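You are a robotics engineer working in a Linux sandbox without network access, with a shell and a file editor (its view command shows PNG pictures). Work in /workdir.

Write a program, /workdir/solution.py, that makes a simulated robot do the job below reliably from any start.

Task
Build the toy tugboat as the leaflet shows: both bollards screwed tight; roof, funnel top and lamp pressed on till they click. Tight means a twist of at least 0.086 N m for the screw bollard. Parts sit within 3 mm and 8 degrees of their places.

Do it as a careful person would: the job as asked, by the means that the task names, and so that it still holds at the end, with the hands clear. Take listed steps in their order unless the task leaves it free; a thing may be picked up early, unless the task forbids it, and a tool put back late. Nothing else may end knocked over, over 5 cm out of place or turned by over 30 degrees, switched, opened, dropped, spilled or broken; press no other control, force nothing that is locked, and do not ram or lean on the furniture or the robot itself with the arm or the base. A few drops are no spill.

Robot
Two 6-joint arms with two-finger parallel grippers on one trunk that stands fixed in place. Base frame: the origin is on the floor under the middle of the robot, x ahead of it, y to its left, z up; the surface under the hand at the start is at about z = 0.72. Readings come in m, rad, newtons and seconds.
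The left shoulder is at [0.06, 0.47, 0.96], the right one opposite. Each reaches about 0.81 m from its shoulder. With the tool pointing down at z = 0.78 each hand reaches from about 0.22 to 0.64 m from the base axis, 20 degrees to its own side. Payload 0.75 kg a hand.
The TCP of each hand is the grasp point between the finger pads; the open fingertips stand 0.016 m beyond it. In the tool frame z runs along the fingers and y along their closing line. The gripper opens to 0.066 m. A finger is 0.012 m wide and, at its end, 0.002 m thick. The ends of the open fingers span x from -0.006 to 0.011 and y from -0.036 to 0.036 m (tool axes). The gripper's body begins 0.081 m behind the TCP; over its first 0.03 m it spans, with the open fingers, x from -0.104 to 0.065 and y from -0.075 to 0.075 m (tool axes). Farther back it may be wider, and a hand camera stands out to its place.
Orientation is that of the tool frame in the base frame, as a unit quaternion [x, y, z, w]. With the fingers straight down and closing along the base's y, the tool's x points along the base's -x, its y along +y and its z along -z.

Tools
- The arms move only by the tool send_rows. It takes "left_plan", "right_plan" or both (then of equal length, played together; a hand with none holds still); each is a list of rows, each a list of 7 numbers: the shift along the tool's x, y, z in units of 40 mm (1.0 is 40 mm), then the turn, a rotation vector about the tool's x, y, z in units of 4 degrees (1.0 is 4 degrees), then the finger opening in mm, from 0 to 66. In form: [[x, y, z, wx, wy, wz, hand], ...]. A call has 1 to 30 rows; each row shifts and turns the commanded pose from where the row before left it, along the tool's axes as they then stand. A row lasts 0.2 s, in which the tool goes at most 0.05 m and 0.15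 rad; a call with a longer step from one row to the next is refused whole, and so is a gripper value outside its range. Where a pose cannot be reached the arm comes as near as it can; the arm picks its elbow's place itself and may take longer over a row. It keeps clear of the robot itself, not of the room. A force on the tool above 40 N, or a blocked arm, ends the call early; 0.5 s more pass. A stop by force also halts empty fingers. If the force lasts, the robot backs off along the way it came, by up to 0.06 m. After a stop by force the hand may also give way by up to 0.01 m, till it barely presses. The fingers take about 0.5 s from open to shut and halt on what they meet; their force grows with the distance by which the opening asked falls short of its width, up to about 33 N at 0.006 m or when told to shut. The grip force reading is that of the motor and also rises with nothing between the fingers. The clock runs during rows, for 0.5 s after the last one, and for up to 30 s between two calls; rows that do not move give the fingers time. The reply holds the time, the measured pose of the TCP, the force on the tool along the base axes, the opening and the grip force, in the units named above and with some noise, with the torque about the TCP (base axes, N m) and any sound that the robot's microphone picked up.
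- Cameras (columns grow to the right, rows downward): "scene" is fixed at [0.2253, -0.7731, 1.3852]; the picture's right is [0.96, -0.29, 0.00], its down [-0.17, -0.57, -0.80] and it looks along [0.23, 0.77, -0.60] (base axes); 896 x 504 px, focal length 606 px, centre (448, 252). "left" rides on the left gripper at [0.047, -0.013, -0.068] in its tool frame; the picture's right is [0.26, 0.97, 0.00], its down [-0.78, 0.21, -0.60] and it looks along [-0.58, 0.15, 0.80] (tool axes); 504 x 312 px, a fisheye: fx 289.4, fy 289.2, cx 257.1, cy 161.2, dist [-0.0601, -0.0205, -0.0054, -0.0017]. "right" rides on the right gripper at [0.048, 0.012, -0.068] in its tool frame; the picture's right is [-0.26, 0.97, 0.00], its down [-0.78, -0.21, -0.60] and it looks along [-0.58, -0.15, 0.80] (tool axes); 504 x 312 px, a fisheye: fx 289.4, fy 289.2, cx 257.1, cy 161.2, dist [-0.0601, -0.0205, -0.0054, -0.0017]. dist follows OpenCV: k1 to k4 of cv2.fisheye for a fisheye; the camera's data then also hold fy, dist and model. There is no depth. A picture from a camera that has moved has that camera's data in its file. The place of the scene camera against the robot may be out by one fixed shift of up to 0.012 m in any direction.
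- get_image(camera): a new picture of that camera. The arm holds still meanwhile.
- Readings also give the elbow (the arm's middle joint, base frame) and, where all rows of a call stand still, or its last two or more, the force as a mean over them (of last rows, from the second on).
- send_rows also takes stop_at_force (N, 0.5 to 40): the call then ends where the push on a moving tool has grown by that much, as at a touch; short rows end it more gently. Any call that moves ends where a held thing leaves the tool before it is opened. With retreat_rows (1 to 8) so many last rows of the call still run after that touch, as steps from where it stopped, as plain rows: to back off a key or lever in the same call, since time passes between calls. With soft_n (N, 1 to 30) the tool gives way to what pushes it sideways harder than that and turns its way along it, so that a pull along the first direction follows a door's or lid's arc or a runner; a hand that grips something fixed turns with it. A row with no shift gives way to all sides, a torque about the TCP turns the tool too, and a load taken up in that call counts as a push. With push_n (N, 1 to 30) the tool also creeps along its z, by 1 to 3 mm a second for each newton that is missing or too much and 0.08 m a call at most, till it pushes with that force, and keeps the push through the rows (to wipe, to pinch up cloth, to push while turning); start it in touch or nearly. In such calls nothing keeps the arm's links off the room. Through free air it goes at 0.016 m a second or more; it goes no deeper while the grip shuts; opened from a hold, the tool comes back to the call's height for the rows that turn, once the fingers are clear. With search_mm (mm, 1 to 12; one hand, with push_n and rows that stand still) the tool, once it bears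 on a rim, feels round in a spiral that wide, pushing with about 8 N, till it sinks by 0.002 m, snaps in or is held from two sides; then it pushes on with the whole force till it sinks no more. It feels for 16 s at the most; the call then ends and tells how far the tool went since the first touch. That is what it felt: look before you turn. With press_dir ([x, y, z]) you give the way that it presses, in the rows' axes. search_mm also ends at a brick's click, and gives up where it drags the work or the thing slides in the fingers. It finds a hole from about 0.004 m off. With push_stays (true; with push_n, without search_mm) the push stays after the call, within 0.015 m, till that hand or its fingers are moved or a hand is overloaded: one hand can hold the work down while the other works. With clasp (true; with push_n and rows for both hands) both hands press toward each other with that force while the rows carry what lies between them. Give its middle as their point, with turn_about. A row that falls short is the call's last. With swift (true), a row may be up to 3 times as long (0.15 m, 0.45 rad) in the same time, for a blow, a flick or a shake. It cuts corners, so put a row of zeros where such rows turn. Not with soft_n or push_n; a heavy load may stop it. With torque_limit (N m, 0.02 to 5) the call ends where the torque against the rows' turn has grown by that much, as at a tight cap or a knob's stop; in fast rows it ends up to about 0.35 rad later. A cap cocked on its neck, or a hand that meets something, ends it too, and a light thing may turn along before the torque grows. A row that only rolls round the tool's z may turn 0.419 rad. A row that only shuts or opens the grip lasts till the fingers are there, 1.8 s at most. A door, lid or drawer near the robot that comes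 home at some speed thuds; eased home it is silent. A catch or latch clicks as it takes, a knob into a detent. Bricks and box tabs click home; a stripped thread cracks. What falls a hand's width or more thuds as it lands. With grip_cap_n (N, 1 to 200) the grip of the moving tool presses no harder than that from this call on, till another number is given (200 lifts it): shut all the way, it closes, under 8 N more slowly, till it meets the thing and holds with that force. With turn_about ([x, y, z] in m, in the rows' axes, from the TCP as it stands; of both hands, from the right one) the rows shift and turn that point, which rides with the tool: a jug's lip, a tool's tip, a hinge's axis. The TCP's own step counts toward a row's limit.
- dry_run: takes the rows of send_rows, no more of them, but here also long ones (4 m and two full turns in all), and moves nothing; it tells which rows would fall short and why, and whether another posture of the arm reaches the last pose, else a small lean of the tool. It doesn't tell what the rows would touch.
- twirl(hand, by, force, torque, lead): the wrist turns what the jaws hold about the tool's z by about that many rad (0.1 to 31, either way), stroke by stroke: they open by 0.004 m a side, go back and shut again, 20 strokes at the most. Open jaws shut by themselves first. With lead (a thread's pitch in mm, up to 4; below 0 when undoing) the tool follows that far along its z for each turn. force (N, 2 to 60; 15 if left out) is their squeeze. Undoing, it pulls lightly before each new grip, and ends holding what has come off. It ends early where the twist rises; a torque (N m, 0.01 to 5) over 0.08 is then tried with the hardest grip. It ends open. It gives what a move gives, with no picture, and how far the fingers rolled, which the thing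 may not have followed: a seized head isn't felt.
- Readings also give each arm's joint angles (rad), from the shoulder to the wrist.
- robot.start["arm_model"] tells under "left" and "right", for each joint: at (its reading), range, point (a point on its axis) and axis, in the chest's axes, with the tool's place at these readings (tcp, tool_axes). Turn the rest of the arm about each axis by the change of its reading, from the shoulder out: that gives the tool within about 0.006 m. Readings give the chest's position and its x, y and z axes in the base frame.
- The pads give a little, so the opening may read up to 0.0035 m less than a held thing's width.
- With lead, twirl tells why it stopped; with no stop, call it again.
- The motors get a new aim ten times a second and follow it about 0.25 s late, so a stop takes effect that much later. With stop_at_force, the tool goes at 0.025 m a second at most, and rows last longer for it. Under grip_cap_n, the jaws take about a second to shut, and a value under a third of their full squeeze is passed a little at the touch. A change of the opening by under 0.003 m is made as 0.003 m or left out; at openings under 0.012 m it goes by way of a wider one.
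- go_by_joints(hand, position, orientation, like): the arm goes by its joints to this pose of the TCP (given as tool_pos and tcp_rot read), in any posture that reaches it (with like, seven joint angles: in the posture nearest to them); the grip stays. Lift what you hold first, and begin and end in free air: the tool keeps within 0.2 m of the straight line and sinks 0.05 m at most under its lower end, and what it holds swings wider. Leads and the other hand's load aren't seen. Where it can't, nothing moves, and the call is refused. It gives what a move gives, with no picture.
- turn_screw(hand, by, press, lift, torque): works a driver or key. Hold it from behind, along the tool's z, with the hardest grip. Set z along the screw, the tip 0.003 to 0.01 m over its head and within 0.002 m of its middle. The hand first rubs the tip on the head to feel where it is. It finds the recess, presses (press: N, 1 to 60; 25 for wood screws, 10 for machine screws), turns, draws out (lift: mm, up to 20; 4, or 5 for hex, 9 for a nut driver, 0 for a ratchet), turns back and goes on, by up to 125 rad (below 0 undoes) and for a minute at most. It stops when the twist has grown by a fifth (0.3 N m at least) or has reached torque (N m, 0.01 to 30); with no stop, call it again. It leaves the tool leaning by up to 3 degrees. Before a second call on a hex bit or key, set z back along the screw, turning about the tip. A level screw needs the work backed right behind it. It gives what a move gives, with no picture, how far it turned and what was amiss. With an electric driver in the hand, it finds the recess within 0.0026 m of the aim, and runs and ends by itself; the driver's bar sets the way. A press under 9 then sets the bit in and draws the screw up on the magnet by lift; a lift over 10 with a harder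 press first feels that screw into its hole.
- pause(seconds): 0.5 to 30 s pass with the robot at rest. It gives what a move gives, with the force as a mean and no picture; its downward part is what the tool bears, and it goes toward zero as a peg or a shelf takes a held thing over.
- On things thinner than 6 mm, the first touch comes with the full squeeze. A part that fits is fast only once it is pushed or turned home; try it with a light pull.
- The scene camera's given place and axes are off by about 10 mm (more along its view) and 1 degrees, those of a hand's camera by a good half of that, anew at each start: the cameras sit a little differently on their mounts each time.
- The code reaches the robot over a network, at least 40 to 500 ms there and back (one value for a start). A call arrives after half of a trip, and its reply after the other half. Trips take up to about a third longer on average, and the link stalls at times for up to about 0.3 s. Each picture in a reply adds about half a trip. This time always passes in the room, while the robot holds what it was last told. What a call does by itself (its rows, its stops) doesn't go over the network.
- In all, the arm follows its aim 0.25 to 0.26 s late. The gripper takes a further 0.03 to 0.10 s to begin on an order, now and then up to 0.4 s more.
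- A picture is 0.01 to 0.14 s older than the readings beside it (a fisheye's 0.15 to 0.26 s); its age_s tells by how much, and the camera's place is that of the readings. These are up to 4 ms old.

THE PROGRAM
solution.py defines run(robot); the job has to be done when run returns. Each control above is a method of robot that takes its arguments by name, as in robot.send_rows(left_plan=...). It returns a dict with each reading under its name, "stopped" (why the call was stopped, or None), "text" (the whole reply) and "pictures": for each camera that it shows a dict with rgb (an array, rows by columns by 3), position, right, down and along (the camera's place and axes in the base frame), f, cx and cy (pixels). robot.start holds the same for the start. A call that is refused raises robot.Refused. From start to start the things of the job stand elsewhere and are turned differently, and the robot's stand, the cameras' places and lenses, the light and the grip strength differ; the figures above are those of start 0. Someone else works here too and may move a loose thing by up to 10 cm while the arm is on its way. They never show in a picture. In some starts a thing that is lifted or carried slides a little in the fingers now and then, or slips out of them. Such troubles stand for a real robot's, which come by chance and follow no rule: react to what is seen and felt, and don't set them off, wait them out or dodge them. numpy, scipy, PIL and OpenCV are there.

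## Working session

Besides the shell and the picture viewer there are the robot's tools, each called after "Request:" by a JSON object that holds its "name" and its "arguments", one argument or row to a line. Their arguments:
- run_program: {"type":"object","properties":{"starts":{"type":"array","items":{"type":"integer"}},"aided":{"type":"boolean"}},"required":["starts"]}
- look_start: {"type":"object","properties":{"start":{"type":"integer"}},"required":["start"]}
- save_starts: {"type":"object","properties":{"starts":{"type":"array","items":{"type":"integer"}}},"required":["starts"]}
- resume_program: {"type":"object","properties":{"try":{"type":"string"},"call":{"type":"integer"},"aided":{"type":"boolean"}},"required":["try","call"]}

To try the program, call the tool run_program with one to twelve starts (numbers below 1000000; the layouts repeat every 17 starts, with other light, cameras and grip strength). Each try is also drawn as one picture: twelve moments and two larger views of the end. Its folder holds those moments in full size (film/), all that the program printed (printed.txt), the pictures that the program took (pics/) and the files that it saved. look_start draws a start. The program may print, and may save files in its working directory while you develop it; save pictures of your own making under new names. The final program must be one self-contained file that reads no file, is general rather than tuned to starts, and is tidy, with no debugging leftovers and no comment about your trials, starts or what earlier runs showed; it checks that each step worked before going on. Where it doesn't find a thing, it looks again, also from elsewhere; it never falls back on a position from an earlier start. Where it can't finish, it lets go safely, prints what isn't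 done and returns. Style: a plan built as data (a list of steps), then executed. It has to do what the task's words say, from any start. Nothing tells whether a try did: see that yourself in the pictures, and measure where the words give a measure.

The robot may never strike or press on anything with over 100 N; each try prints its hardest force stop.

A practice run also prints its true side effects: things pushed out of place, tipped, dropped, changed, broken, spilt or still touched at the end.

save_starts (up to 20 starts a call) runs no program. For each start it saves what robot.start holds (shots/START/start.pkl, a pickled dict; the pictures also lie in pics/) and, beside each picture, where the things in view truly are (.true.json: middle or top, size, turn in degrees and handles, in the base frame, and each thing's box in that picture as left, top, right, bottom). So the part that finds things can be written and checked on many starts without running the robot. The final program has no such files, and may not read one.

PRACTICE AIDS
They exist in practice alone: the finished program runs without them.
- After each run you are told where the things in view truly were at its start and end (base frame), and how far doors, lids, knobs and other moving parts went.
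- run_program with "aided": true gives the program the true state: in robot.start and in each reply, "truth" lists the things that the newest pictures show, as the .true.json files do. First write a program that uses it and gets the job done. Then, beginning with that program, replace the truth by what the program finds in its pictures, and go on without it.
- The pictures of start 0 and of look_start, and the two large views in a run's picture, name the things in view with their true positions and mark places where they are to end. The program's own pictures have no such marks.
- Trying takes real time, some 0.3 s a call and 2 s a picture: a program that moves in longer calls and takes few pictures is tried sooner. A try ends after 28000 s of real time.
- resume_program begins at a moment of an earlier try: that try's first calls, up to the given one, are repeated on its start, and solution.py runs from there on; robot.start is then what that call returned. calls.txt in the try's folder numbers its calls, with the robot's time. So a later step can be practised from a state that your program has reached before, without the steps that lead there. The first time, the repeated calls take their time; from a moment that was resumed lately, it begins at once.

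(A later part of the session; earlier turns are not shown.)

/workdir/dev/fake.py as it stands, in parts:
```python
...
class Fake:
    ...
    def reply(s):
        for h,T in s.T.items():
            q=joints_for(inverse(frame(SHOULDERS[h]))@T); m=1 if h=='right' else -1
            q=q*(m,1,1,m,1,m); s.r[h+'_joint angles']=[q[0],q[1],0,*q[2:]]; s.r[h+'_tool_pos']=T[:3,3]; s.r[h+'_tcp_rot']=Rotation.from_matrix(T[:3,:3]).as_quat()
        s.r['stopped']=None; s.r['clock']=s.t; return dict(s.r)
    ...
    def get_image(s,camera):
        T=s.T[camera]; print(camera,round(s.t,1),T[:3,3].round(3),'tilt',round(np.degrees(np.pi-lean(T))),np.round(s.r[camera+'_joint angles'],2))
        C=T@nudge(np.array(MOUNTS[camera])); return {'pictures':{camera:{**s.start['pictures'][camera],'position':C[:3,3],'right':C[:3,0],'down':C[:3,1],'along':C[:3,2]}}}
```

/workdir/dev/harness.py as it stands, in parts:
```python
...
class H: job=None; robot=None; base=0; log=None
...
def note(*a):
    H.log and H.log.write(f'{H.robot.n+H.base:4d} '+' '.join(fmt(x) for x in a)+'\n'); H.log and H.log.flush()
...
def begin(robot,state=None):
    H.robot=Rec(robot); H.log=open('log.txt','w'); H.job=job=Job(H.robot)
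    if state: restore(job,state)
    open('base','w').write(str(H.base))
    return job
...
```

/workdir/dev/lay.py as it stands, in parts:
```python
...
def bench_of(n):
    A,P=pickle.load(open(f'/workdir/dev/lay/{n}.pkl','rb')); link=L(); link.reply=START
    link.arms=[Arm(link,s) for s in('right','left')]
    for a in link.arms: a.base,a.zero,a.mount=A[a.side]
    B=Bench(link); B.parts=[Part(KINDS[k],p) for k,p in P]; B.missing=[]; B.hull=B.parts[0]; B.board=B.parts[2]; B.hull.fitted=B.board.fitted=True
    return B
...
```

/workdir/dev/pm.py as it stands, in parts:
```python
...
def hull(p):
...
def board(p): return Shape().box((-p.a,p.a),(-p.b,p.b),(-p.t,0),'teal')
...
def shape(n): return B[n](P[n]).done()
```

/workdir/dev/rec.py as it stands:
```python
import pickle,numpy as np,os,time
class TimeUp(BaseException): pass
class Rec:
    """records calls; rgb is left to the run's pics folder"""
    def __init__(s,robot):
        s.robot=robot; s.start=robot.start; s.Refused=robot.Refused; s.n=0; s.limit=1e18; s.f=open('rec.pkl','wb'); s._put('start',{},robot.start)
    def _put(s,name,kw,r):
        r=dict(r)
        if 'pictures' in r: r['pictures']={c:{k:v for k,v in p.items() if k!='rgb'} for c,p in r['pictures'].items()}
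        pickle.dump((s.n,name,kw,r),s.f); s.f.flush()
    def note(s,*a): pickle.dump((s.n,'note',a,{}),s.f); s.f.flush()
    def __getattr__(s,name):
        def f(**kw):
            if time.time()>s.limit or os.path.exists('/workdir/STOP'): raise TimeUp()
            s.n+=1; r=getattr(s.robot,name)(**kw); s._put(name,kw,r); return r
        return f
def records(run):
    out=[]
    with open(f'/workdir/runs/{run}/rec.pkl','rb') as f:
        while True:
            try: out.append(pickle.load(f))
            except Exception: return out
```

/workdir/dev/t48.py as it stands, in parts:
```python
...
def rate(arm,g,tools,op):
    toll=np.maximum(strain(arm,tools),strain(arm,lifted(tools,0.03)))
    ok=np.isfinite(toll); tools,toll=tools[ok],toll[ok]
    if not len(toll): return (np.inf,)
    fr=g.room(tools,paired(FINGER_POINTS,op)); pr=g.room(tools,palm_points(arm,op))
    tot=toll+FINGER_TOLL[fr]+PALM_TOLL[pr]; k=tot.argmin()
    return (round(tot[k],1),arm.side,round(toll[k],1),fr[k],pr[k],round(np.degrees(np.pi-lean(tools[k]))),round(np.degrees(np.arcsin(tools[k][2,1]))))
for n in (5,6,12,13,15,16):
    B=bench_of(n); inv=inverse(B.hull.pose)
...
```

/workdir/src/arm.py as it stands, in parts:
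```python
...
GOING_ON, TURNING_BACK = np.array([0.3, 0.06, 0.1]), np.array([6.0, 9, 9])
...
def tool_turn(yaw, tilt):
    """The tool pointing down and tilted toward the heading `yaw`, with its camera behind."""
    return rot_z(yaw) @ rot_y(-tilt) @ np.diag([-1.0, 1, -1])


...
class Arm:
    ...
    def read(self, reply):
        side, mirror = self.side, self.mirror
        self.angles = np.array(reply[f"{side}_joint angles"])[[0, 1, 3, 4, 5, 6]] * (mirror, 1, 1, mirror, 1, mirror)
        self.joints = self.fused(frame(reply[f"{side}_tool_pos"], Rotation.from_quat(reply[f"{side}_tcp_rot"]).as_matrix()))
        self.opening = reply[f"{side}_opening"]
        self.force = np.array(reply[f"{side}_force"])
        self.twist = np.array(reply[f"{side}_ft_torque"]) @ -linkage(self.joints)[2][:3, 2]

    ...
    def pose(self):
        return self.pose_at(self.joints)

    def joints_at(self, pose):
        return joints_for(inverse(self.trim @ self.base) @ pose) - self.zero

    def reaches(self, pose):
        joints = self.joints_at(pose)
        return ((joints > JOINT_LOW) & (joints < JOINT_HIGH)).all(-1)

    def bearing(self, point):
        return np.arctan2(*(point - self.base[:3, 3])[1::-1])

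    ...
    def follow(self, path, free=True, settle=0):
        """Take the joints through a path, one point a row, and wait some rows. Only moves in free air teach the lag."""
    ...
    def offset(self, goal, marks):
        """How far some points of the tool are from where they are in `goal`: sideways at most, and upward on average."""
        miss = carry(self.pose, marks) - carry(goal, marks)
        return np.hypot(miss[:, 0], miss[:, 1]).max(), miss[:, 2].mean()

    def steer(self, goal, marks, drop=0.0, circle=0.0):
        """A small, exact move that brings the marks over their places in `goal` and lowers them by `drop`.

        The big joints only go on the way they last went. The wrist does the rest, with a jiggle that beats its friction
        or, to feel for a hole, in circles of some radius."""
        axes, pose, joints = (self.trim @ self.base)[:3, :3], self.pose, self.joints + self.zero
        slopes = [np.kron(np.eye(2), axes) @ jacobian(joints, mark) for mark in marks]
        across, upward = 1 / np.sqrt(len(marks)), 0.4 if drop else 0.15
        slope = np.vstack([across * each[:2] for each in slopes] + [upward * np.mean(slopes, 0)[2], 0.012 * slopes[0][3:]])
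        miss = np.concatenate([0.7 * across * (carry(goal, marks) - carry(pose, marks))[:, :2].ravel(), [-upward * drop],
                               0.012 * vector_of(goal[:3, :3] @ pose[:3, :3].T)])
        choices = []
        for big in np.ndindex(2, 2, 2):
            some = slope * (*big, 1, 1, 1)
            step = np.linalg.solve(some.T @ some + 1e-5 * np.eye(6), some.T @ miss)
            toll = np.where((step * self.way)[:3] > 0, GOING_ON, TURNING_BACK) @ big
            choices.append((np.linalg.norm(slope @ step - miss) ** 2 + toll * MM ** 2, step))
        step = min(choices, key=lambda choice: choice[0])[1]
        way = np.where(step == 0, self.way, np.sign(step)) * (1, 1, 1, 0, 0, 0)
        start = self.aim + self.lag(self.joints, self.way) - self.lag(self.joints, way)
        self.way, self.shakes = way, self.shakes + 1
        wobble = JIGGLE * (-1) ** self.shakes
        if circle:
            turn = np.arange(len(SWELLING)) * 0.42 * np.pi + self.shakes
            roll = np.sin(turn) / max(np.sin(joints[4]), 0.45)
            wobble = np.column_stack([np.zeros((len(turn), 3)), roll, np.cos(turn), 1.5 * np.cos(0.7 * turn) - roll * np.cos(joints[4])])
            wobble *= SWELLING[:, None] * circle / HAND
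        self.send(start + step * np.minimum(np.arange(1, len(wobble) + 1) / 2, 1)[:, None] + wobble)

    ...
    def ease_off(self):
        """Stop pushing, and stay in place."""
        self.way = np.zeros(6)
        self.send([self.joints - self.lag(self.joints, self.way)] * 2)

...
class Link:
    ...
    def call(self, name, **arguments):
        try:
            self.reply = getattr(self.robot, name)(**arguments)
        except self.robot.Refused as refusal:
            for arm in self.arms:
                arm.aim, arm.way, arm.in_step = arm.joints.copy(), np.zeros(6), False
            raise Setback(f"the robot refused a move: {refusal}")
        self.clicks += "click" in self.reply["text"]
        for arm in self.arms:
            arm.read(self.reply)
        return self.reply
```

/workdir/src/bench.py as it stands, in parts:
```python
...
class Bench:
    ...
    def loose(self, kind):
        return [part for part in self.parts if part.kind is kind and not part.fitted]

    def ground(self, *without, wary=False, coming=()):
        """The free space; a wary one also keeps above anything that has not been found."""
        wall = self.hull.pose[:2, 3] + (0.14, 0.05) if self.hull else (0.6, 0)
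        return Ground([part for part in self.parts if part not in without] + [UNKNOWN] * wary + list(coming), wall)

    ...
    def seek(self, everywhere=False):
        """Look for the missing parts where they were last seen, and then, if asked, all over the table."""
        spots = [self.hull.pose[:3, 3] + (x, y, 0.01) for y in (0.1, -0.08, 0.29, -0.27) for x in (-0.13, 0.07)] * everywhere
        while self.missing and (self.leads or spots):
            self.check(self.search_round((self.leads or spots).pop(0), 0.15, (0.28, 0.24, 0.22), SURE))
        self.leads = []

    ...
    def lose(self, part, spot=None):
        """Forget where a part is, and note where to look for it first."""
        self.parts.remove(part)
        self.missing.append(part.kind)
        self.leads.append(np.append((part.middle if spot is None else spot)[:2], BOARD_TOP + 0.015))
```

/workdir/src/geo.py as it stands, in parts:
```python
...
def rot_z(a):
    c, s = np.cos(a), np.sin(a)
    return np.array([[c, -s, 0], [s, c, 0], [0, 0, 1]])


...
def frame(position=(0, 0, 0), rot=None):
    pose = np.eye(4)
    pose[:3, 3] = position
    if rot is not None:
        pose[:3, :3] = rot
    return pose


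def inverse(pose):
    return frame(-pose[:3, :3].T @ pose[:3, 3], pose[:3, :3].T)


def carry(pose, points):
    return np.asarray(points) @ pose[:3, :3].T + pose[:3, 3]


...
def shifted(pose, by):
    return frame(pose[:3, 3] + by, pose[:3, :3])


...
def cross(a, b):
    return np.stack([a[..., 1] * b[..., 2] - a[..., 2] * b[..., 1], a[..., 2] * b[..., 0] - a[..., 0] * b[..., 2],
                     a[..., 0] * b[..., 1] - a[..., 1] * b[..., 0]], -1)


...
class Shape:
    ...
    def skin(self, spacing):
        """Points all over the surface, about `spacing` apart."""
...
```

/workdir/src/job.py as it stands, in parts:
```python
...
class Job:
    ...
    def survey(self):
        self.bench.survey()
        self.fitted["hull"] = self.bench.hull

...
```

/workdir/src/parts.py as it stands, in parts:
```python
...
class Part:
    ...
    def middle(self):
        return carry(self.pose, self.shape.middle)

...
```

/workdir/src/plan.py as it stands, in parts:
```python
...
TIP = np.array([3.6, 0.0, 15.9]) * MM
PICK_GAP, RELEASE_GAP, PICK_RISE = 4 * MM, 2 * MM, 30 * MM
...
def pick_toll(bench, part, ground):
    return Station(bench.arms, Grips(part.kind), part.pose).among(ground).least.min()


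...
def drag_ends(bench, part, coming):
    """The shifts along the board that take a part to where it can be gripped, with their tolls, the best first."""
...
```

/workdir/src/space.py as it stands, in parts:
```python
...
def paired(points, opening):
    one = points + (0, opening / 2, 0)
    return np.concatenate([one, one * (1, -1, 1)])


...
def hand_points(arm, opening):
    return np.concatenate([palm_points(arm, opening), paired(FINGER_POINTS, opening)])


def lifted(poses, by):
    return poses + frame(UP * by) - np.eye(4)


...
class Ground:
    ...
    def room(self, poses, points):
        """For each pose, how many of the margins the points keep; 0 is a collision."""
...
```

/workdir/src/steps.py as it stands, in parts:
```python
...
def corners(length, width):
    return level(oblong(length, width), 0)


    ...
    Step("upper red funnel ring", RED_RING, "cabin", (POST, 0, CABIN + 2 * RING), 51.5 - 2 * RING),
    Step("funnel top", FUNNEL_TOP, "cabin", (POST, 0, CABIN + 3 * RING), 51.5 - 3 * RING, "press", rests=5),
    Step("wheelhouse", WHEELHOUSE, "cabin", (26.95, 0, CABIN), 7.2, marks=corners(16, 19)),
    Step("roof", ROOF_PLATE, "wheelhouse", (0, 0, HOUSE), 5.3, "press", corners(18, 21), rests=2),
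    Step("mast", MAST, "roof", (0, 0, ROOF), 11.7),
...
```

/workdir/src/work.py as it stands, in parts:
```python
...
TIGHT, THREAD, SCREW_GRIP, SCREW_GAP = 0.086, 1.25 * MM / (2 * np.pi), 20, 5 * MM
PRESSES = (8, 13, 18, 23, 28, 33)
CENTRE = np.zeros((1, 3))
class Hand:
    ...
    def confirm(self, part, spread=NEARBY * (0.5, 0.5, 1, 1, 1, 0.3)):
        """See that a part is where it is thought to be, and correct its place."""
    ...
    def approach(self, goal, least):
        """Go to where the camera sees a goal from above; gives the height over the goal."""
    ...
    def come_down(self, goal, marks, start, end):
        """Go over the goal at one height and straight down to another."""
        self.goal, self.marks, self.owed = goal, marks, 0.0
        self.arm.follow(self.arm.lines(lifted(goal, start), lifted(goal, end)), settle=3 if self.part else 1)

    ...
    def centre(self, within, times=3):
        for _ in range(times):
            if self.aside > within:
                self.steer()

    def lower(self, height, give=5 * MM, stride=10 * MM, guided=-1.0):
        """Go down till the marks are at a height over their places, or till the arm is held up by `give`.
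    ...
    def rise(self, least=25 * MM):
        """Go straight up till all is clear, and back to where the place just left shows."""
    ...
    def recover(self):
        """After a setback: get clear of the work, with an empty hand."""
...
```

```bash
cd /workdir/dev; cat > t49.py <<'EOF'
"""feasibility of single-finger pushes, exact contact"""
from lay import *
from t48 import rate
EOF
sed -i 's/^for n in (5,6,12,13,15,16):/for n in (5,6,12,13,15,16) if __name__=="__main__" else ():/' t48.py
cat >> t49.py <<'EOF'
TIPS=FINGERS[1].skin(1*MM); TIPS=TIPS[TIPS[:,2]>-0.005]
for n in (5,6,12,13,15,16):
    B=bench_of(n); inv=inverse(B.hull.pose)
    for p in B.parts[3:]:
        g=B.ground(p); t=pick_toll(B,p,g)
        if t<20: continue
        print(n,p.kind.name,(p.middle*1000).round(),'in hull',(carry(inv,p.middle)*1000).round(),'hull',(B.hull.pose[:2,3]*1000).round(),'toll',round(t,1))
        print('  ends',[(round(a,1),(s[:2]*1000).round().tolist()) for a,s in drag_ends(B,p,[])[:6]])
        R=p.kind.pinches[0].width/2
        T={arm:np.array([tool_turn(arm.bearing(p.middle)+yaw,tilt)@rot_z(roll) for yaw in np.radians(range(-70,71,10)) for tilt in np.radians(range(0,81,5)) for roll in np.radians(range(-180,180,15))]) for arm in B.arms}
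        for ang in (70,90,110,-70,-90,-110):
            u=rot_z(np.radians(ang))[:,0]; out=[]
            for deep in (3.5,5):
                best=(np.inf,)
                for arm in B.arms:
                  for s in (0,-1,1):
                    op=abs(s)*WIDE_OPEN; turns=T[arm]
                    pts=paired(TIPS,0)[::3] if s==0 else (TIPS[::2]+(0,op/2,0))*(1,s,1)
                    P=pts@turns.transpose(0,2,1); low=P[...,2].min(1); inside=P[...,2]<low[:,None]+deep*MM
                    front=np.where(inside,P@u,-1).argmax(1); c=P[np.arange(len(P)),front]; c[:,2]=low
                    a=np.append(p.middle[:2],p.top-deep*MM)-u*(R+2*MM)
                    tools=np.array([frame(a-cc,t) for t,cc in zip(turns,c)])
                    best=min(best,rate(arm,g,tools,op)+(s,))
                out.append(best)
            print('   push',ang,*out)
EOF
time python3 t49.py
```

```text
5 ballast weight [553. -18. 738.] in hull [-109.   92.   10.] hull [ 461. -127.] toll inf
  ends [(4.6, [-14.0, 79.0]), (4.7, [0.0, 80.0]), (5.0, [11.0, 64.0]), (5.8, [-32.0, 89.0]), (5.9, [-0.0, -95.0]), (6.0, [0.0, 65.0])]
   push 70 (0.7, 'right', 0.5, 5, 6, 20, 19, 0) (0.6, 'right', 0.6, 6, 6, 35, 17, -1)
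   push 90 (0.4, 'right', 0.2, 5, 6, 20, 5, 0) (0.4, 'right', 0.2, 5, 6, 20, 10, 1)
   push 110 (0.4, 'right', 0.2, 5, 6, 20, 0, 1) (0.3, 'right', 0.3, 6, 6, 25, 12, 0)
   push -70 (0.5, 'left', 0.5, 6, 6, 30, -26, 0) (0.6, 'left', 0.4, 5, 6, 30, -21, 0)
   push -90 (0.5, 'left', 0.3, 5, 6, 25, -6, -1) (0.5, 'left', 0.5, 6, 6, 30, -26, 0)
   push -110 (0.6, 'left', 0.6, 6, 6, 35, 0, 0) (0.6, 'left', 0.6, 6, 6, 30, 14, 0)
6 red funnel ring [601.  48. 735.] in hull [23. 93.  7.] hull [509.  71.] toll inf
  ends [(5.9, [14.0, 79.0]), (6.3, [0.0, 110.0]), (6.7, [0.0, 80.0]), (7.0, [0.0, 95.0]), (8.9, [0.0, 65.0]), (9.2, [11.0, 64.0])]
   push 70 (1.4, 'left', 1.2, 5, 6, 40, -10, 1) (1.7, 'left', 1.5, 5, 6, 40, -10, 1)
   push 90 (2.9, 'left', 1.7, 5, 5, 30, -7, -1) (3.5, 'left', 1.8, 4, 5, 45, -11, 1)
   push 110 (3.4, 'left', 2.2, 5, 5, 40, -19, 1) (3.7, 'left', 2.5, 5, 5, 45, -21, 1)
   push -70 (1.0, 'left', 0.8, 5, 6, 40, -19, 1) (1.0, 'left', 0.8, 5, 6, 40, -19, 1)
   push -90 (0.7, 'left', 0.5, 5, 6, 30, -7, 1) (1.7, 'left', 1.0, 4, 6, 30, -14, 1)
   push -110 (1.1, 'left', 0.9, 5, 6, 45, -30, 1) (1.9, 'left', 0.7, 5, 5, 25, -6, -1)
6 funnel top [602.  -7. 736.] in hull [78. 93.  8.] hull [509.  71.] toll inf
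  ends [(4.4, [-22.0, -61.0]), (4.5, [-9.0, -49.0]), (4.5, [-0.0, -50.0]), (4.9, [-33.0, -56.0]), (5.7, [-25.0, -43.0]), (5.9, [9.0, -49.0])]
   push 70 (1.1, 'right', 1.1, 6, 6, 40, 0, 0) (2.0, 'right', 1.8, 5, 6, 50, 0, 0)
   push 90 (1.6, 'right', 1.6, 6, 6, 40, -10, 0) (1.6, 'right', 1.4, 5, 6, 40, -10, 0)
   push 110 (1.7, 'right', 1.7, 6, 6, 40, 40, 0) (2.0, 'right', 1.8, 5, 6, 40, 40, 0)
   push -70 (3.1, 'left', 1.9, 5, 5, 50, -11, 1) (3.0, 'left', 1.8, 5, 5, 50, -11, 1)
   push -90 (4.2, 'left', 1.2, 3, 5, 35, -9, -1) (4.7, 'left', 3.0, 4, 5, 50, -11, 1)
   push -110 (4.3, 'left', 3.1, 5, 5, 55, -35, 1) (4.5, 'left', 3.3, 5, 5, 55, -35, 1)
12 funnel top [659. -69. 736.] in hull [41. 90.  8.] hull [568. -28.] toll inf
  ends [(6.0, [16.0, -94.0]), (6.1, [-19.0, -108.0]), (6.1, [-0.0, -95.0]), (6.7, [-38.0, -103.0]), (7.4, [14.0, -79.0]), (9.2, [-16.0, -94.0])]
   push 70 (2.7, 'right', 1.5, 5, 5, 40, -10, 1) (2.5, 'right', 1.3, 5, 5, 45, -11, 1)
   push 90 (3.7, 'right', 2.5, 5, 5, 40, -10, 1) (3.2, 'right', 2.0, 5, 5, 40, -10, 1)
   push 110 (4.0, 'right', 2.8, 5, 5, 45, 21, -1) (4.4, 'right', 3.2, 5, 5, 55, 45, -1)
   push -70 (inf,) (inf,)
   push -90 (inf,) (inf,)
   push -110 (inf,) (inf,)
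13 red funnel ring [562.   6. 735.] in hull [ 18. 105.   7.] hull [457.  24.] toll inf
  ends [(4.3, [0.0, 65.0]), (4.7, [-11.0, -64.0]), (5.2, [-11.0, 64.0]), (5.6, [-0.0, -65.0]), (5.8, [-32.0, -89.0]), (7.1, [-9.0, 49.0])]
   push 70 (1.1, 'right', 0.9, 5, 6, 45, 38, -1) (0.9, 'right', 0.7, 5, 6, 40, 34, -1)
   push 90 (0.7, 'right', 0.5, 5, 6, 30, 26, 0) (0.7, 'right', 0.5, 5, 6, 30, 26, 0)
   push 110 (0.8, 'right', 0.6, 5, 6, 30, 26, 0) (0.9, 'right', 0.7, 5, 6, 30, 26, 0)
   push -70 (1.1, 'left', 0.9, 5, 6, 45, -30, 1) (1.3, 'left', 1.1, 5, 6, 50, -33, 1)
   push -90 (1.0, 'left', 0.8, 5, 6, 40, -34, 1) (0.9, 'left', 0.7, 5, 6, 40, -34, 1)
   push -110 (0.6, 'left', 0.4, 5, 6, 30, -21, 0) (0.7, 'left', 0.5, 5, 6, 30, -21, 0)
15 red funnel ring [544.   3. 735.] in hull [-29.  89.   7.] hull [455. -26.] toll inf
  ends [(5.0, [11.0, -64.0]), (5.1, [11.0, 64.0]), (5.3, [-0.0, -80.0]), (6.5, [0.0, 95.0]), (6.8, [-19.0, -108.0]), (7.5, [0.0, 80.0])]
   push 70 (0.5, 'right', 0.3, 5, 6, 25, 12, -1) (0.6, 'right', 0.4, 5, 6, 30, 14, -1)
   push 90 (0.6, 'right', 0.4, 5, 6, 30, 14, -1) (0.6, 'right', 0.4, 5, 6, 25, 12, -1)
   push 110 (0.6, 'right', 0.4, 5, 6, 30, 7, -1) (0.8, 'right', 0.6, 5, 6, 35, 17, -1)
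   push -70 (1.0, 'right', 0.8, 5, 6, 40, 19, -1) (1.2, 'left', 1.0, 5, 6, 30, 14, -1)
   push -90 (0.8, 'right', 0.6, 5, 6, 35, 9, -1) (1.3, 'right', 1.1, 5, 6, 40, 10, -1)
   push -110 (1.0, 'left', 0.8, 5, 6, 40, -34, 1) (1.0, 'left', 0.8, 5, 6, 40, -34, 1)
16 red funnel ring [611. -25. 735.] in hull [47. 99.  7.] hull [512.  22.] toll inf
  ends [(4.9, [-0.0, -80.0]), (5.2, [-16.0, -94.0]), (6.5, [-32.0, -89.0]), (7.6, [-27.0, -75.0]), (7.8, [-63.0, -108.0]), (7.9, [-14.0, -79.0])]
   push 70 (2.3, 'right', 1.1, 5, 5, 40, 34, -1) (2.4, 'right', 1.2, 5, 5, 40, 40, 0)
   push 90 (1.7, 'right', 1.5, 5, 6, 40, 27, -1) (1.7, 'right', 1.5, 5, 6, 40, 27, -1)
   push 110 (2.2, 'right', 2.0, 5, 6, 35, 34, 0) (2.4, 'right', 2.2, 5, 6, 40, 19, -1)
   push -70 (14.6, 'right', 4.4, 5, 3, 50, 33, -1) (16.8, 'right', 6.6, 5, 3, 50, 33, -1)
   push -90 (7.4, 'right', 6.2, 5, 5, 50, 33, -1) (17.6, 'right', 6.9, 4, 3, 50, 23, -1)
   push -110 (7.3, 'right', 6.1, 5, 5, 50, 23, -1) (14.9, 'right', 7.9, 2, 5, 55, 24, -1)
real	2m9.181s
user	2m0.456s
sys	0m8.795s
```

```bash
cd /workdir; python3 - <<'EOF'
import re
p='src/arm.py'; s=open(p).read()
s=s.replace('''        self.clicks += "click" in self.reply["text"]''','''        self.clicks += any(sound in str(self.reply.get("heard")) for sound in ("snap", "click"))''')
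s=s.replace('''            toll = np.where((step * self.way)[:3] > 0, GOING_ON, TURNING_BACK) @ big
''','''            toll = np.where((step * self.way)[:3] > 0, GOING_ON, TURNING_BACK) @ big
            toll += 20 * (np.mean(slopes, 0)[2] @ step > -drop / 2 and drop > 0)
''')
open(p,'w').write(s)
p='src/work.py'; s=open(p).read()
s=s.replace("PRESSES = (8, 13, 18, 23, 28, 33)","PRESSES = (8, 13, 18, 24, 30, 37, 45, 53)")
open(p,'w').write(s)
p='src/steps.py'; s=open(p).read()
s=s.replace('''(POST, 0, CABIN + 3 * RING), 51.5 - 3 * RING, "press", rests=5)''','''(POST, 0, CABIN + 3 * RING + 0.8), 50.7 - 3 * RING, "press", rests=2.5)''')
s=s.replace('''corners(18, 21), rests=2)''','''corners(18, 21), rests=2.5)''')
open(p,'w').write(s)
EOF
cat > solution.py <<'EOF'
import sys; sys.path[:0]=['/workdir/src','/workdir/dev']
from harness import *
def run(robot):
    job=begin(robot); H.robot.limit=time.time()+15*60
    job.survey(); B=job.bench; h=job.hand
    n=int(os.getcwd().split('start')[1]); rng=np.random.default_rng(n)
    def true(part):
        r=H.robot.get_image(camera=h.arm.side); T=r['truth']
        t=min(T,key=lambda t:np.linalg.norm(np.array(t['centre'])[:2]-part.middle[:2]) + (0 if part.kind.name.split()[-1] in t['name'] else 1))
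        return np.array(t['centre']),t['tilt']
    combos=[(o,p) for o in (0,-0.65) for p in (0,2.5,5)]
    k=n
    for rep in range(2):
      for kind in (FUNNEL_TOP,RED_RING,WHITE_RING,WEIGHT):
        for part in B.loose(kind)[:1]:
          try:
            if not part.upright: continue
            off,press=combos[k%6]; k+=1
            g=B.ground(part); arm=B.arms[int(part.middle[1]>0)]; R=kind.pinches[0].width/2
            best=None
            for a in np.radians([0,20,-20,40,-40,60,-60,90,-90,120,-120]):
                u=-rot_z(arm.bearing(part.middle)+a)[:,0]
                if g.room(np.array([shifted(part.pose,u*s+UP*3*MM) for s in np.arange(0,0.07,0.005)]),part.shape.skin(4*MM)).min()<3: continue
                if (np.abs(carry(inverse(B.board.pose),part.middle+u*0.06))[:2]>BOARD.shape.high[:2]-0.02).any(): continue
                for tilt in (35,25,15):
                    T=tool_turn(arm.bearing(part.middle),np.radians(tilt)); tip=TIP+(-4.9*MM*np.sign(T[2,0]),0,0)
                    touch=np.append(part.middle[:2],part.top)+u*off*R
                    way=np.array([frame(touch+u*s-T@tip,T) for s in np.arange(0,0.0561,0.008)])
                    if arm.reaches(way).all() and arm.reaches(lifted(way,0.04)).all() and g.room(lifted(way,-4*MM),hand_points(arm,0)).min()>3: best=way; break
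                if best is not None: break
            if best is None: note('skip',kind.name); continue
            h.arm,arm.grip,before=arm,0,part.middle
            height=h.approach(way[0],PICK_RISE); h.confirm(part); way[:,:3,3]+=part.middle-before
            c0,_=true(part)
            h.come_down(way[0],tip[None],height,10*MM); h.centre(1.5*MM); h.lower(-8*MM,3*MM,5*MM)
            h0=h.height; at=(carry(arm.pose,tip)-part.middle)
            if press==0: arm.ease_off()
            arm.follow(arm.joints_at(lifted(way,h0-press*MM)),free=False)
            h1=arm.offset(way[-1],tip[None])[1]; c1,t1=true(part); F=arm.force
            part.pose=shifted(part.pose,(c1-c0)*(1,1,0))
            h.rise(PICK_RISE); c2,t2=true(part)
            note('EXP',kind.name,'tilt',tilt,'dir',np.degrees(a),'off',off,'press',press,'at',np.array([at@u,at@cross(UP,u)])/MM,'h',h0/MM,h1/MM,'Fz',F[2],'moved',np.array([(c1-c0)@u,(c1-c0)@cross(UP,u)])/MM,'tilt',t1,'after',(c2-c0)@u/MM,t2)
            B.lose(part,c2); B.seek()
          except Setback as e: note('EXP setback',str(e)); h.recover()
EOF
```

```text
(no output)
```

Request:
{"name": "run_program", "arguments": {
  "starts": [0,1,2,3,4,7,8,9],
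  "aided": true
}}

```text
start 0: the program ran to its end; ended at 363 s after 188 calls; force stops 0; side effects: none; picture: runs/026_start0/film.png
truly, at the start (base frame, m): ballast weight middle [0.657, 0.278, 0.738], turned -46.0 degrees; ballast weight middle [0.437, 0.101, 0.738], turned 76.0 degrees; toy tug deck middle [0.405, -0.065, 0.737], turned -89.0 degrees; toy tug cabin middle [0.643, -0.291, 0.771], turned 94.0 degrees; wheelhouse middle [0.535, -0.27, 0.746], turned -88.0 degrees; red funnel ring middle [0.399, -0.253, 0.735], turned 101.0 degrees; white funnel ring middle [0.462, -0.255, 0.735], turned 86.0 degrees; red funnel ring middle [0.614, -0.373, 0.735], turned -7.0 degrees; toy mast middle [0.375, -0.292, 0.761], turned -83.0 degrees; pennant middle [0.366, -0.332, 0.737], turned 140.0 degrees; life ring middle [0.408, 0.252, 0.733], turned -85.0 degrees; toy barrel middle [0.519, 0.124, 0.742], turned -102.0 degrees; life ring middle [0.47, 0.157, 0.733], turned 39.0 degrees; toy barrel middle [0.37, 0.118, 0.742], turned -95.0 degrees; paddle wheel middle [0.61, 0.18, 0.751], turned -76.0 degrees; screw bollard middle [0.475, 0.266, 0.738], turned 16.0 degrees
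truly, at the end (base frame, m): ballast weight middle [0.656, 0.278, 0.738], turned -46.0 degrees; ballast weight middle [0.437, 0.101, 0.738], turned 76.0 degrees; toy tug deck middle [0.405, -0.065, 0.737], turned -89.0 degrees; toy tug cabin middle [0.643, -0.291, 0.771], turned 94.0 degrees; wheelhouse middle [0.535, -0.27, 0.746], turned -88.0 degrees; red funnel ring middle [0.388, -0.229, 0.743], turned 28.0 degrees; white funnel ring middle [0.429, -0.291, 0.735], turned 75.0 degrees; red funnel ring middle [0.614, -0.373, 0.735], turned -7.0 degrees; toy mast middle [0.375, -0.292, 0.761], turned -83.0 degrees; pennant middle [0.366, -0.332, 0.737], turned 140.0 degrees; life ring middle [0.408, 0.252, 0.733], turned -85.0 degrees; toy barrel middle [0.519, 0.124, 0.742], turned -102.0 degrees; life ring middle [0.47, 0.157, 0.733], turned 39.0 degrees; toy barrel middle [0.37, 0.118, 0.742], turned -95.0 degrees; paddle wheel middle [0.61, 0.18, 0.751], turned -76.0 degrees; screw bollard middle [0.475, 0.266, 0.738], turned 16.0 degrees

start 1: the program ran to its end; ended at 132 s after 76 calls; force stops 0; side effects: none; picture: runs/026_start1/film.png
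truly, at the start (base frame, m): ballast weight middle [0.569, 0.376, 0.738], turned 92.0 degrees; ballast weight middle [0.345, 0.267, 0.738], turned 82.0 degrees; toy tug deck middle [0.355, 0.035, 0.737], turned -89.0 degrees; toy tug cabin middle [0.582, -0.277, 0.771], turned 68.0 degrees; wheelhouse middle [0.485, -0.17, 0.746], turned -88.0 degrees; red funnel ring middle [0.389, -0.212, 0.735], turned -137.0 degrees; white funnel ring middle [0.287, -0.132, 0.735], turned -12.0 degrees; red funnel ring middle [0.374, -0.286, 0.735], turned 46.0 degrees; toy mast middle [0.325, -0.192, 0.761], turned -83.0 degrees; pennant middle [0.594, -0.143, 0.737], turned -27.0 degrees; life ring middle [0.356, 0.377, 0.733], turned -117.0 degrees; toy barrel middle [0.523, 0.228, 0.742], turned -24.0 degrees; life ring middle [0.411, 0.339, 0.733], turned -21.0 degrees; toy barrel middle [0.3, 0.311, 0.742], turned -54.0 degrees; paddle wheel middle [0.487, 0.299, 0.751], turned -34.0 degrees; screw bollard middle [0.285, 0.38, 0.738], turned -15.0 degrees
truly, at the end (base frame, m): ballast weight middle [0.569, 0.376, 0.738], turned 92.0 degrees; ballast weight middle [0.345, 0.267, 0.738], turned 82.0 degrees; toy tug deck middle [0.355, 0.035, 0.737], turned -89.0 degrees; toy tug cabin middle [0.582, -0.277, 0.771], turned 68.0 degrees; wheelhouse middle [0.485, -0.17, 0.746], turned -88.0 degrees; red funnel ring middle [0.389, -0.212, 0.735], turned -137.0 degrees; white funnel ring middle [0.29, -0.133, 0.735], turned -3.0 degrees; toy mast middle [0.325, -0.192, 0.761], turned -83.0 degrees; pennant middle [0.594, -0.143, 0.737], turned -27.0 degrees; life ring middle [0.356, 0.377, 0.733], turned -117.0 degrees; life ring middle [0.411, 0.339, 0.733], turned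 -21.0 degrees; toy barrel middle [0.3, 0.311, 0.742], turned -54.0 degrees; paddle wheel middle [0.487, 0.299, 0.751], turned -34.0 degrees; screw bollard middle [0.285, 0.38, 0.738], turned -15.0 degrees; screw bollard middle [0.388, 0.227, 0.738], turned -177.0 degrees; wheelhouse roof middle [0.49, -0.287, 0.739], turned -101.0 degrees

start 2: the program ran to its end; ended at 227 s after 136 calls; force stops 0; side effects: none; picture: runs/026_start2/film.png
truly, at the start (base frame, m): ballast weight middle [0.56, 0.228, 0.738], turned -50.0 degrees; ballast weight middle [0.505, 0.298, 0.738], turned 143.0 degrees; toy tug deck middle [0.305, 0.085, 0.737], turned -89.0 degrees; toy tug cabin middle [0.534, -0.188, 0.771], turned -126.0 degrees; wheelhouse middle [0.564, -0.022, 0.746], turned -97.0 degrees; red funnel ring middle [0.464, -0.098, 0.735], turned 79.0 degrees; white funnel ring middle [0.377, -0.206, 0.735], turned -84.0 degrees; red funnel ring middle [0.297, -0.239, 0.735], turned -114.0 degrees; toy mast middle [0.275, -0.142, 0.761], turned -83.0 degrees; pennant middle [0.232, -0.257, 0.737], turned 94.0 degrees; life ring middle [0.512, 0.426, 0.733], turned 161.0 degrees; toy barrel middle [0.427, 0.288, 0.742], turned -32.0 degrees; life ring middle [0.261, 0.328, 0.733], turned -161.0 degrees; toy barrel middle [0.443, 0.333, 0.742], turned 110.0 degrees; paddle wheel middle [0.342, 0.297, 0.751], turned 179.0 degrees; screw bollard middle [0.335, 0.426, 0.738], turned 132.0 degrees
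truly, at the end (base frame, m): ballast weight middle [0.56, 0.231, 0.738], turned -50.0 degrees; ballast weight middle [0.503, 0.302, 0.738], turned 143.0 degrees; toy tug deck middle [0.305, 0.085, 0.737], turned -89.0 degrees; toy tug cabin middle [0.534, -0.188, 0.771], turned -126.0 degrees; wheelhouse middle [0.564, -0.022, 0.746], turned -97.0 degrees; red funnel ring middle [0.463, -0.099, 0.735], turned 80.0 degrees; white funnel ring middle [0.342, -0.187, 0.743], turned -133.0 degrees; red funnel ring middle [0.297, -0.239, 0.735], turned -114.0 degrees; toy mast middle [0.275, -0.142, 0.761], turned -83.0 degrees; pennant middle [0.232, -0.257, 0.737], turned 94.0 degrees; life ring middle [0.512, 0.426, 0.733], turned 161.0 degrees; toy barrel middle [0.427, 0.288, 0.742], turned -32.0 degrees; life ring middle [0.261, 0.328, 0.733], turned -161.0 degrees; toy barrel middle [0.443, 0.333, 0.742], turned 110.0 degrees; paddle wheel middle [0.342, 0.297, 0.751], turned 179.0 degrees; screw bollard middle [0.335, 0.426, 0.738], turned 132.0 degrees

start 3: the program ran to its end; ended at 242 s after 107 calls; force stops 0; side effects: none; picture: runs/026_start3/film.png
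truly, at the start (base frame, m): ballast weight middle [0.297, 0.378, 0.738], turned -10.0 degrees; ballast weight middle [0.453, 0.274, 0.738], turned -101.0 degrees; toy tug deck middle [0.355, 0.035, 0.737], turned -89.0 degrees; toy tug cabin middle [0.575, -0.23, 0.771], turned -88.0 degrees; wheelhouse middle [0.395, -0.146, 0.746], turned -171.0 degrees; red funnel ring middle [0.281, -0.19, 0.735], turned -113.0 degrees; white funnel ring middle [0.28, -0.287, 0.735], turned 59.0 degrees; red funnel ring middle [0.608, -0.084, 0.735], turned -30.0 degrees; toy mast middle [0.325, -0.192, 0.761], turned -83.0 degrees; pennant middle [0.453, -0.162, 0.737], turned 50.0 degrees; life ring middle [0.353, 0.37, 0.733], turned -30.0 degrees; toy barrel middle [0.555, 0.247, 0.742], turned 93.0 degrees; life ring middle [0.399, 0.264, 0.733], turned 136.0 degrees; toy barrel middle [0.332, 0.286, 0.742], turned 87.0 degrees; paddle wheel middle [0.534, 0.327, 0.751], turned 25.0 degrees; screw bollard middle [0.607, 0.196, 0.738], turned -49.0 degrees
truly, at the end (base frame, m): ballast weight middle [0.297, 0.378, 0.738], turned -11.0 degrees; ballast weight middle [0.453, 0.274, 0.738], turned -101.0 degrees; toy tug deck middle [0.355, 0.035, 0.737], turned -89.0 degrees; toy tug cabin middle [0.575, -0.23, 0.771], turned -88.0 degrees; wheelhouse middle [0.395, -0.146, 0.746], turned -171.0 degrees; red funnel ring middle [0.281, -0.19, 0.735], turned -113.0 degrees; white funnel ring middle [0.28, -0.287, 0.735], turned 59.0 degrees; red funnel ring middle [0.608, -0.084, 0.735], turned -30.0 degrees; toy mast middle [0.325, -0.192, 0.761], turned -83.0 degrees; pennant middle [0.453, -0.162, 0.737], turned 50.0 degrees; life ring middle [0.353, 0.37, 0.733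], turned -30.0 degrees; toy barrel middle [0.555, 0.247, 0.742], turned 93.0 degrees; life ring middle [0.399, 0.264, 0.733], turned 136.0 degrees; toy barrel middle [0.332, 0.286, 0.742], turned 87.0 degrees; paddle wheel middle [0.534, 0.327, 0.751], turned 25.0 degrees; screw bollard middle [0.607, 0.196, 0.738], turned -49.0 degrees

start 4: the program ran to its end; ended at 245 s after 136 calls; force stops 0; side effects: none; picture: runs/026_start4/film.png
truly, at the start (base frame, m): ballast weight middle [0.59, 0.372, 0.738], turned 28.0 degrees; ballast weight middle [0.353, 0.279, 0.738], turned -167.0 degrees; toy tug deck middle [0.405, 0.035, 0.737], turned -89.0 degrees; toy tug cabin middle [0.625, -0.23, 0.771], turned -88.0 degrees; wheelhouse middle [0.547, -0.192, 0.746], turned -1.0 degrees; red funnel ring middle [0.455, -0.155, 0.735], turned -86.0 degrees; white funnel ring middle [0.458, -0.265, 0.735], turned 72.0 degrees; red funnel ring middle [0.404, -0.279, 0.735], turned -176.0 degrees; toy mast middle [0.375, -0.192, 0.761], turned -83.0 degrees; pennant middle [0.348, -0.243, 0.737], turned -55.0 degrees; life ring middle [0.38, 0.345, 0.733], turned -91.0 degrees; toy barrel middle [0.378, 0.234, 0.742], turned 37.0 degrees; life ring middle [0.436, 0.28, 0.733], turned 70.0 degrees; toy barrel middle [0.556, 0.32, 0.742], turned -20.0 degrees; paddle wheel middle [0.62, 0.292, 0.751], turned -18.0 degrees; screw bollard middle [0.51, 0.363, 0.738], turned -120.0 degrees
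truly, at the end (base frame, m): ballast weight middle [0.59, 0.372, 0.738], turned 28.0 degrees; ballast weight middle [0.353, 0.279, 0.737], turned -167.0 degrees; toy tug deck middle [0.405, 0.035, 0.737], turned -89.0 degrees; toy tug cabin middle [0.625, -0.23, 0.771], turned -88.0 degrees; wheelhouse middle [0.547, -0.192, 0.746], turned -1.0 degrees; white funnel ring middle [0.432, -0.259, 0.735], turned 22.0 degrees; red funnel ring middle [0.404, -0.279, 0.735], turned -176.0 degrees; toy mast middle [0.375, -0.192, 0.76], turned -83.0 degrees; pennant middle [0.348, -0.243, 0.737], turned -55.0 degrees; life ring middle [0.38, 0.345, 0.733], turned -91.0 degrees; toy barrel middle [0.378, 0.234, 0.741], turned 37.0 degrees; life ring middle [0.436, 0.28, 0.733], turned 70.0 degrees; toy barrel middle [0.556, 0.32, 0.741], turned -20.0 degrees; paddle wheel middle [0.62, 0.292, 0.751], turned -18.0 degrees; screw bollard middle [0.51, 0.363, 0.738], turned -120.0 degrees; screw bollard middle [0.485, 0.283, 0.738], turned -164.0 degrees

start 7: the program ran to its end; ended at 225 s after 112 calls; force stops 0; side effects: none; picture: runs/026_start7/film.png
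truly, at the start (base frame, m): ballast weight middle [0.466, 0.221, 0.738], turned 65.0 degrees; ballast weight middle [0.435, 0.125, 0.738], turned -84.0 degrees; toy tug deck middle [0.275, -0.079, 0.737], turned 101.0 degrees; toy tug cabin middle [0.525, -0.38, 0.771], turned -88.0 degrees; wheelhouse middle [0.457, -0.326, 0.746], turned -90.0 degrees; red funnel ring middle [0.352, -0.284, 0.735], turned -163.0 degrees; white funnel ring middle [0.373, -0.446, 0.735], turned -74.0 degrees; red funnel ring middle [0.322, -0.347, 0.735], turned -39.0 degrees; toy mast middle [0.275, -0.342, 0.761], turned -83.0 degrees; pennant middle [0.239, -0.386, 0.737], turned 65.0 degrees; life ring middle [0.28, 0.195, 0.733], turned -91.0 degrees; toy barrel middle [0.517, 0.078, 0.742], turned -145.0 degrees; life ring middle [0.401, 0.189, 0.733], turned -163.0 degrees; toy barrel middle [0.334, 0.096, 0.742], turned 125.0 degrees; paddle wheel middle [0.54, 0.158, 0.751], turned 172.0 degrees; screw bollard middle [0.341, 0.21, 0.738], turned -74.0 degrees
truly, at the end (base frame, m): ballast weight middle [0.466, 0.22, 0.738], turned 65.0 degrees; ballast weight middle [0.432, 0.126, 0.738], turned -83.0 degrees; toy tug deck middle [0.275, -0.079, 0.737], turned 101.0 degrees; toy tug cabin middle [0.525, -0.38, 0.771], turned -88.0 degrees; wheelhouse middle [0.457, -0.326, 0.746], turned -90.0 degrees; red funnel ring middle [0.352, -0.284, 0.735], turned -163.0 degrees; white funnel ring middle [0.373, -0.446, 0.735], turned -74.0 degrees; red funnel ring middle [0.322, -0.347, 0.735], turned -39.0 degrees; toy mast middle [0.275, -0.342, 0.761], turned -83.0 degrees; pennant middle [0.239, -0.386, 0.737], turned 65.0 degrees; life ring middle [0.28, 0.195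, 0.733], turned -91.0 degrees; toy barrel middle [0.517, 0.078, 0.742], turned -145.0 degrees; life ring middle [0.401, 0.189, 0.733], turned -163.0 degrees; toy barrel middle [0.334, 0.096, 0.742], turned 125.0 degrees; paddle wheel middle [0.54, 0.158, 0.751], turned 172.0 degrees; screw bollard middle [0.341, 0.21, 0.738], turned -74.0 degrees

start 8: the program ran to its end; ended at 229 s after 127 calls; force stops 0; side effects: none; picture: runs/026_start8/film.png
truly, at the start (base frame, m): ballast weight middle [0.36, 0.244, 0.738], turned 27.0 degrees; ballast weight middle [0.547, 0.149, 0.738], turned 167.0 degrees; toy tug deck middle [0.355, -0.065, 0.737], turned -89.0 degrees; toy tug cabin middle [0.569, -0.323, 0.771], turned -65.0 degrees; wheelhouse middle [0.485, -0.27, 0.746], turned -88.0 degrees; red funnel ring middle [0.405, -0.255, 0.735], turned -86.0 degrees; white funnel ring middle [0.405, -0.379, 0.735], turned -89.0 degrees; red funnel ring middle [0.602, -0.212, 0.735], turned 152.0 degrees; toy mast middle [0.325, -0.292, 0.761], turned -83.0 degrees; pennant middle [0.387, -0.332, 0.737], turned -179.0 degrees; life ring middle [0.282, 0.278, 0.733], turned -165.0 degrees; toy barrel middle [0.343, 0.198, 0.742], turned 61.0 degrees; life ring middle [0.297, 0.135, 0.733], turned -35.0 degrees; toy barrel middle [0.479, 0.142, 0.742], turned -20.0 degrees; paddle wheel middle [0.575, 0.215, 0.751], turned -89.0 degrees; screw bollard middle [0.288, 0.21, 0.738], turned 57.0 degrees
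truly, at the end (base frame, m): ballast weight middle [0.36, 0.244, 0.738], turned 27.0 degrees; ballast weight middle [0.547, 0.149, 0.738], turned 167.0 degrees; toy tug deck middle [0.355, -0.065, 0.737], turned -89.0 degrees; toy tug cabin middle [0.569, -0.323, 0.771], turned -65.0 degrees; wheelhouse middle [0.485, -0.27, 0.746], turned -88.0 degrees; red funnel ring middle [0.422, -0.269, 0.742], turned -138.0 degrees; white funnel ring middle [0.405, -0.379, 0.735], turned -89.0 degrees; red funnel ring middle [0.599, -0.213, 0.735], turned 153.0 degrees; toy mast middle [0.325, -0.292, 0.761], turned -83.0 degrees; pennant middle [0.387, -0.332, 0.737], turned -179.0 degrees; life ring middle [0.282, 0.278, 0.733], turned -165.0 degrees; toy barrel middle [0.343, 0.198, 0.742], turned 61.0 degrees; life ring middle [0.297, 0.135, 0.733], turned -35.0 degrees; toy barrel middle [0.479, 0.142, 0.742], turned -20.0 degrees; paddle wheel middle [0.575, 0.215, 0.751], turned -89.0 degrees; screw bollard middle [0.288, 0.21, 0.738], turned 57.0 degrees

start 9: the program ran to its end; ended at 198 s after 113 calls; force stops 0; side effects: none; picture: runs/026_start9/film.png
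truly, at the start (base frame, m): ballast weight middle [0.485, 0.345, 0.738], turned -84.0 degrees; ballast weight middle [0.388, 0.292, 0.738], turned -60.0 degrees; toy tug deck middle [0.355, 0.035, 0.737], turned -89.0 degrees; toy tug cabin middle [0.575, -0.177, 0.771], turned 2.0 degrees; wheelhouse middle [0.485, -0.17, 0.746], turned -88.0 degrees; red funnel ring middle [0.369, -0.176, 0.735], turned -112.0 degrees; white funnel ring middle [0.556, -0.26, 0.735], turned -56.0 degrees; red funnel ring middle [0.615, -0.099, 0.735], turned -7.0 degrees; toy mast middle [0.325, -0.192, 0.761], turned -83.0 degrees; pennant middle [0.623, -0.274, 0.737], turned -155.0 degrees; life ring middle [0.589, 0.374, 0.733], turned -103.0 degrees; toy barrel middle [0.547, 0.226, 0.742], turned 28.0 degrees; life ring middle [0.33, 0.277, 0.733], turned -83.0 degrees; toy barrel middle [0.324, 0.197, 0.742], turned 66.0 degrees; paddle wheel middle [0.575, 0.315, 0.751], turned -89.0 degrees; screw bollard middle [0.363, 0.348, 0.738], turned -126.0 degrees
truly, at the end (base frame, m): ballast weight middle [0.483, 0.345, 0.738], turned -84.0 degrees; ballast weight middle [0.388, 0.291, 0.738], turned -61.0 degrees; toy tug deck middle [0.355, 0.035, 0.737], turned -89.0 degrees; toy tug cabin middle [0.575, -0.177, 0.771], turned 1.0 degrees; wheelhouse middle [0.485, -0.17, 0.746], turned -88.0 degrees; red funnel ring middle [0.387, -0.19, 0.742], turned -128.0 degrees; white funnel ring middle [0.556, -0.26, 0.735], turned -56.0 degrees; red funnel ring middle [0.615, -0.099, 0.735], turned -7.0 degrees; toy mast middle [0.325, -0.192, 0.761], turned -83.0 degrees; pennant middle [0.623, -0.274, 0.737], turned -155.0 degrees; life ring middle [0.589, 0.374, 0.733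], turned -104.0 degrees; toy barrel middle [0.547, 0.226, 0.742], turned 28.0 degrees; life ring middle [0.33, 0.277, 0.733], turned -83.0 degrees; toy barrel middle [0.324, 0.197, 0.742], turned 66.0 degrees; paddle wheel middle [0.575, 0.315, 0.751], turned -89.0 degrees; screw bollard middle [0.363, 0.348, 0.738], turned -126.0 degrees
```

```bash
cd /workdir; grep -h "EXP" runs/026*/log.txt | cut -c6-220 | sort
```

```text
EXP ballast weight tilt 15 dir -20.00 off 0 press 0 at [-1.8 0.6] h 0.82 0.09 Fz -2.10 moved [0.0 0.0] tilt 0 after 0.00 0
EXP ballast weight tilt 15 dir -40.00 off -0.65 press 5 at [-10.9 -0.9] h 0.84 -4.96 Fz -1.40 moved [4.5 -0.2] tilt 0 after 4.47 0
EXP ballast weight tilt 15 dir 0.00 off -0.65 press 0 at [-10.5 1.0] h 1.04 1.22 Fz -1.20 moved [0.0 0.0] tilt 0 after 0.00 0
EXP ballast weight tilt 15 dir 0.00 off -0.65 press 2.50 at [-10.9 1.4] h 0.70 -1.43 Fz -2.00 moved [1.9 0.6] tilt 0 after 1.92 0
EXP ballast weight tilt 15 dir 20.00 off -0.65 press 2.50 at [-10.5 1.3] h 0.58 -1.53 Fz -2.20 moved [3.2 0.3] tilt 0 after 3.15 0
EXP ballast weight tilt 15 dir 40.00 off 0 press 2.50 at [1.1 0.0] h 0.59 -4.20 Fz -1.60 moved [0.0 0.0] tilt 0 after 0.00 0
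EXP ballast weight tilt 15 dir 90.00 off 0 press 0 at [1.0 0.9] h 1.17 3.73 Fz 1.80 moved [0.9 0.5] tilt 0 after 0.88 0
EXP ballast weight tilt 15 dir 90.00 off 0 press 2.50 at [0.3 0.3] h 0.18 -1.74 Fz 1.20 moved [0.8 0.5] tilt 0 after 0.85 0
EXP ballast weight tilt 25 dir -60.00 off 0 press 5 at [-0.4 -2.0] h 0.75 -3.58 Fz -1.90 moved [3.0 -0.2] tilt 0 after 2.99 0
EXP ballast weight tilt 25 dir 40.00 off 0 press 2.50 at [-2.5 0.7] h 1.22 -2.47 Fz -0.60 moved [0.9 -0.4] tilt 0 after 0.92 0
EXP funnel top tilt 15 dir 0.00 off 0 press 2.50 at [-1.2 0.7] h -4.19 -6.56 Fz -2.10 moved [0.0 0.0] tilt 0 after 0.00 0
EXP red funnel ring tilt 15 dir -90.00 off -0.65 press 0 at [-9.3 -1.2] h -0.99 0.08 Fz 0.80 moved [0.0 0.0] tilt 0 after 0.00 0
EXP red funnel ring tilt 15 dir -90.00 off -0.65 press 5 at [-10.6 -2.3] h 0.17 -3.30 Fz 1.60 moved [26.1 -4.0] tilt 90 after 26.10 90
EXP red funnel ring tilt 15 dir 0.00 off -0.65 press 0 at [-11.4 0.2] h 1.00 1.64 Fz -2.10 moved [1.4 0.1] tilt 0 after 1.41 0
EXP red funnel ring tilt 15 dir 0.00 off -0.65 press 0 at [-12.0 -1.1] h 0.89 0.03 Fz -2.20 moved [3.1 -0.4] tilt 0 after 3.13 0
EXP red funnel ring tilt 15 dir 20.00 off -0.65 press 5 at [-11.3 0.4] h 0.44 -2.56 Fz -1.80 moved [40.3 1.0] tilt 0 after 40.30 0
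EXP red funnel ring tilt 15 dir 90.00 off -0.65 press 2.50 at [-8.5 1.9] h 0.14 -1.34 Fz 0.40 moved [22.6 3.4] tilt 90 after 22.55 90
EXP red funnel ring tilt 15 dir 90.00 off 0 press 2.50 at [0.6 1.2] h -1.57 -2.69 Fz 0.60 moved [21.0 6.7] tilt 90 after 20.99 90
EXP white funnel ring tilt 15 dir -120.00 off 0 press 5 at [1.7 -2.6] h -0.67 -4.70 Fz 0.80 moved [2.0 0.0] tilt 0 after 2.00 0
EXP white funnel ring tilt 15 dir -60.00 off -0.65 press 2.50 at [-11.6 0.6] h 0.26 -0.16 Fz -0.70 moved [34.9 -2.2] tilt 69 after 39.38 90
EXP white funnel ring tilt 15 dir -60.00 off 0 press 0 at [-2.5 -1.7] h -2.40 -1.63 Fz -2.20 moved [25.2 8.9] tilt 0 after 25.16 0
EXP white funnel ring tilt 15 dir 120.00 off 0 press 2.50 at [1.0 0.9] h -1.22 -2.36 Fz 0.90 moved [3.1 -0.8] tilt 0 after 3.06 0
EXP white funnel ring tilt 15 dir 20.00 off 0 press 0 at [-0.4 1.3] h -1.55 -0.83 Fz -1.50 moved [50.3 0.0] tilt 0 after 50.33 0
```

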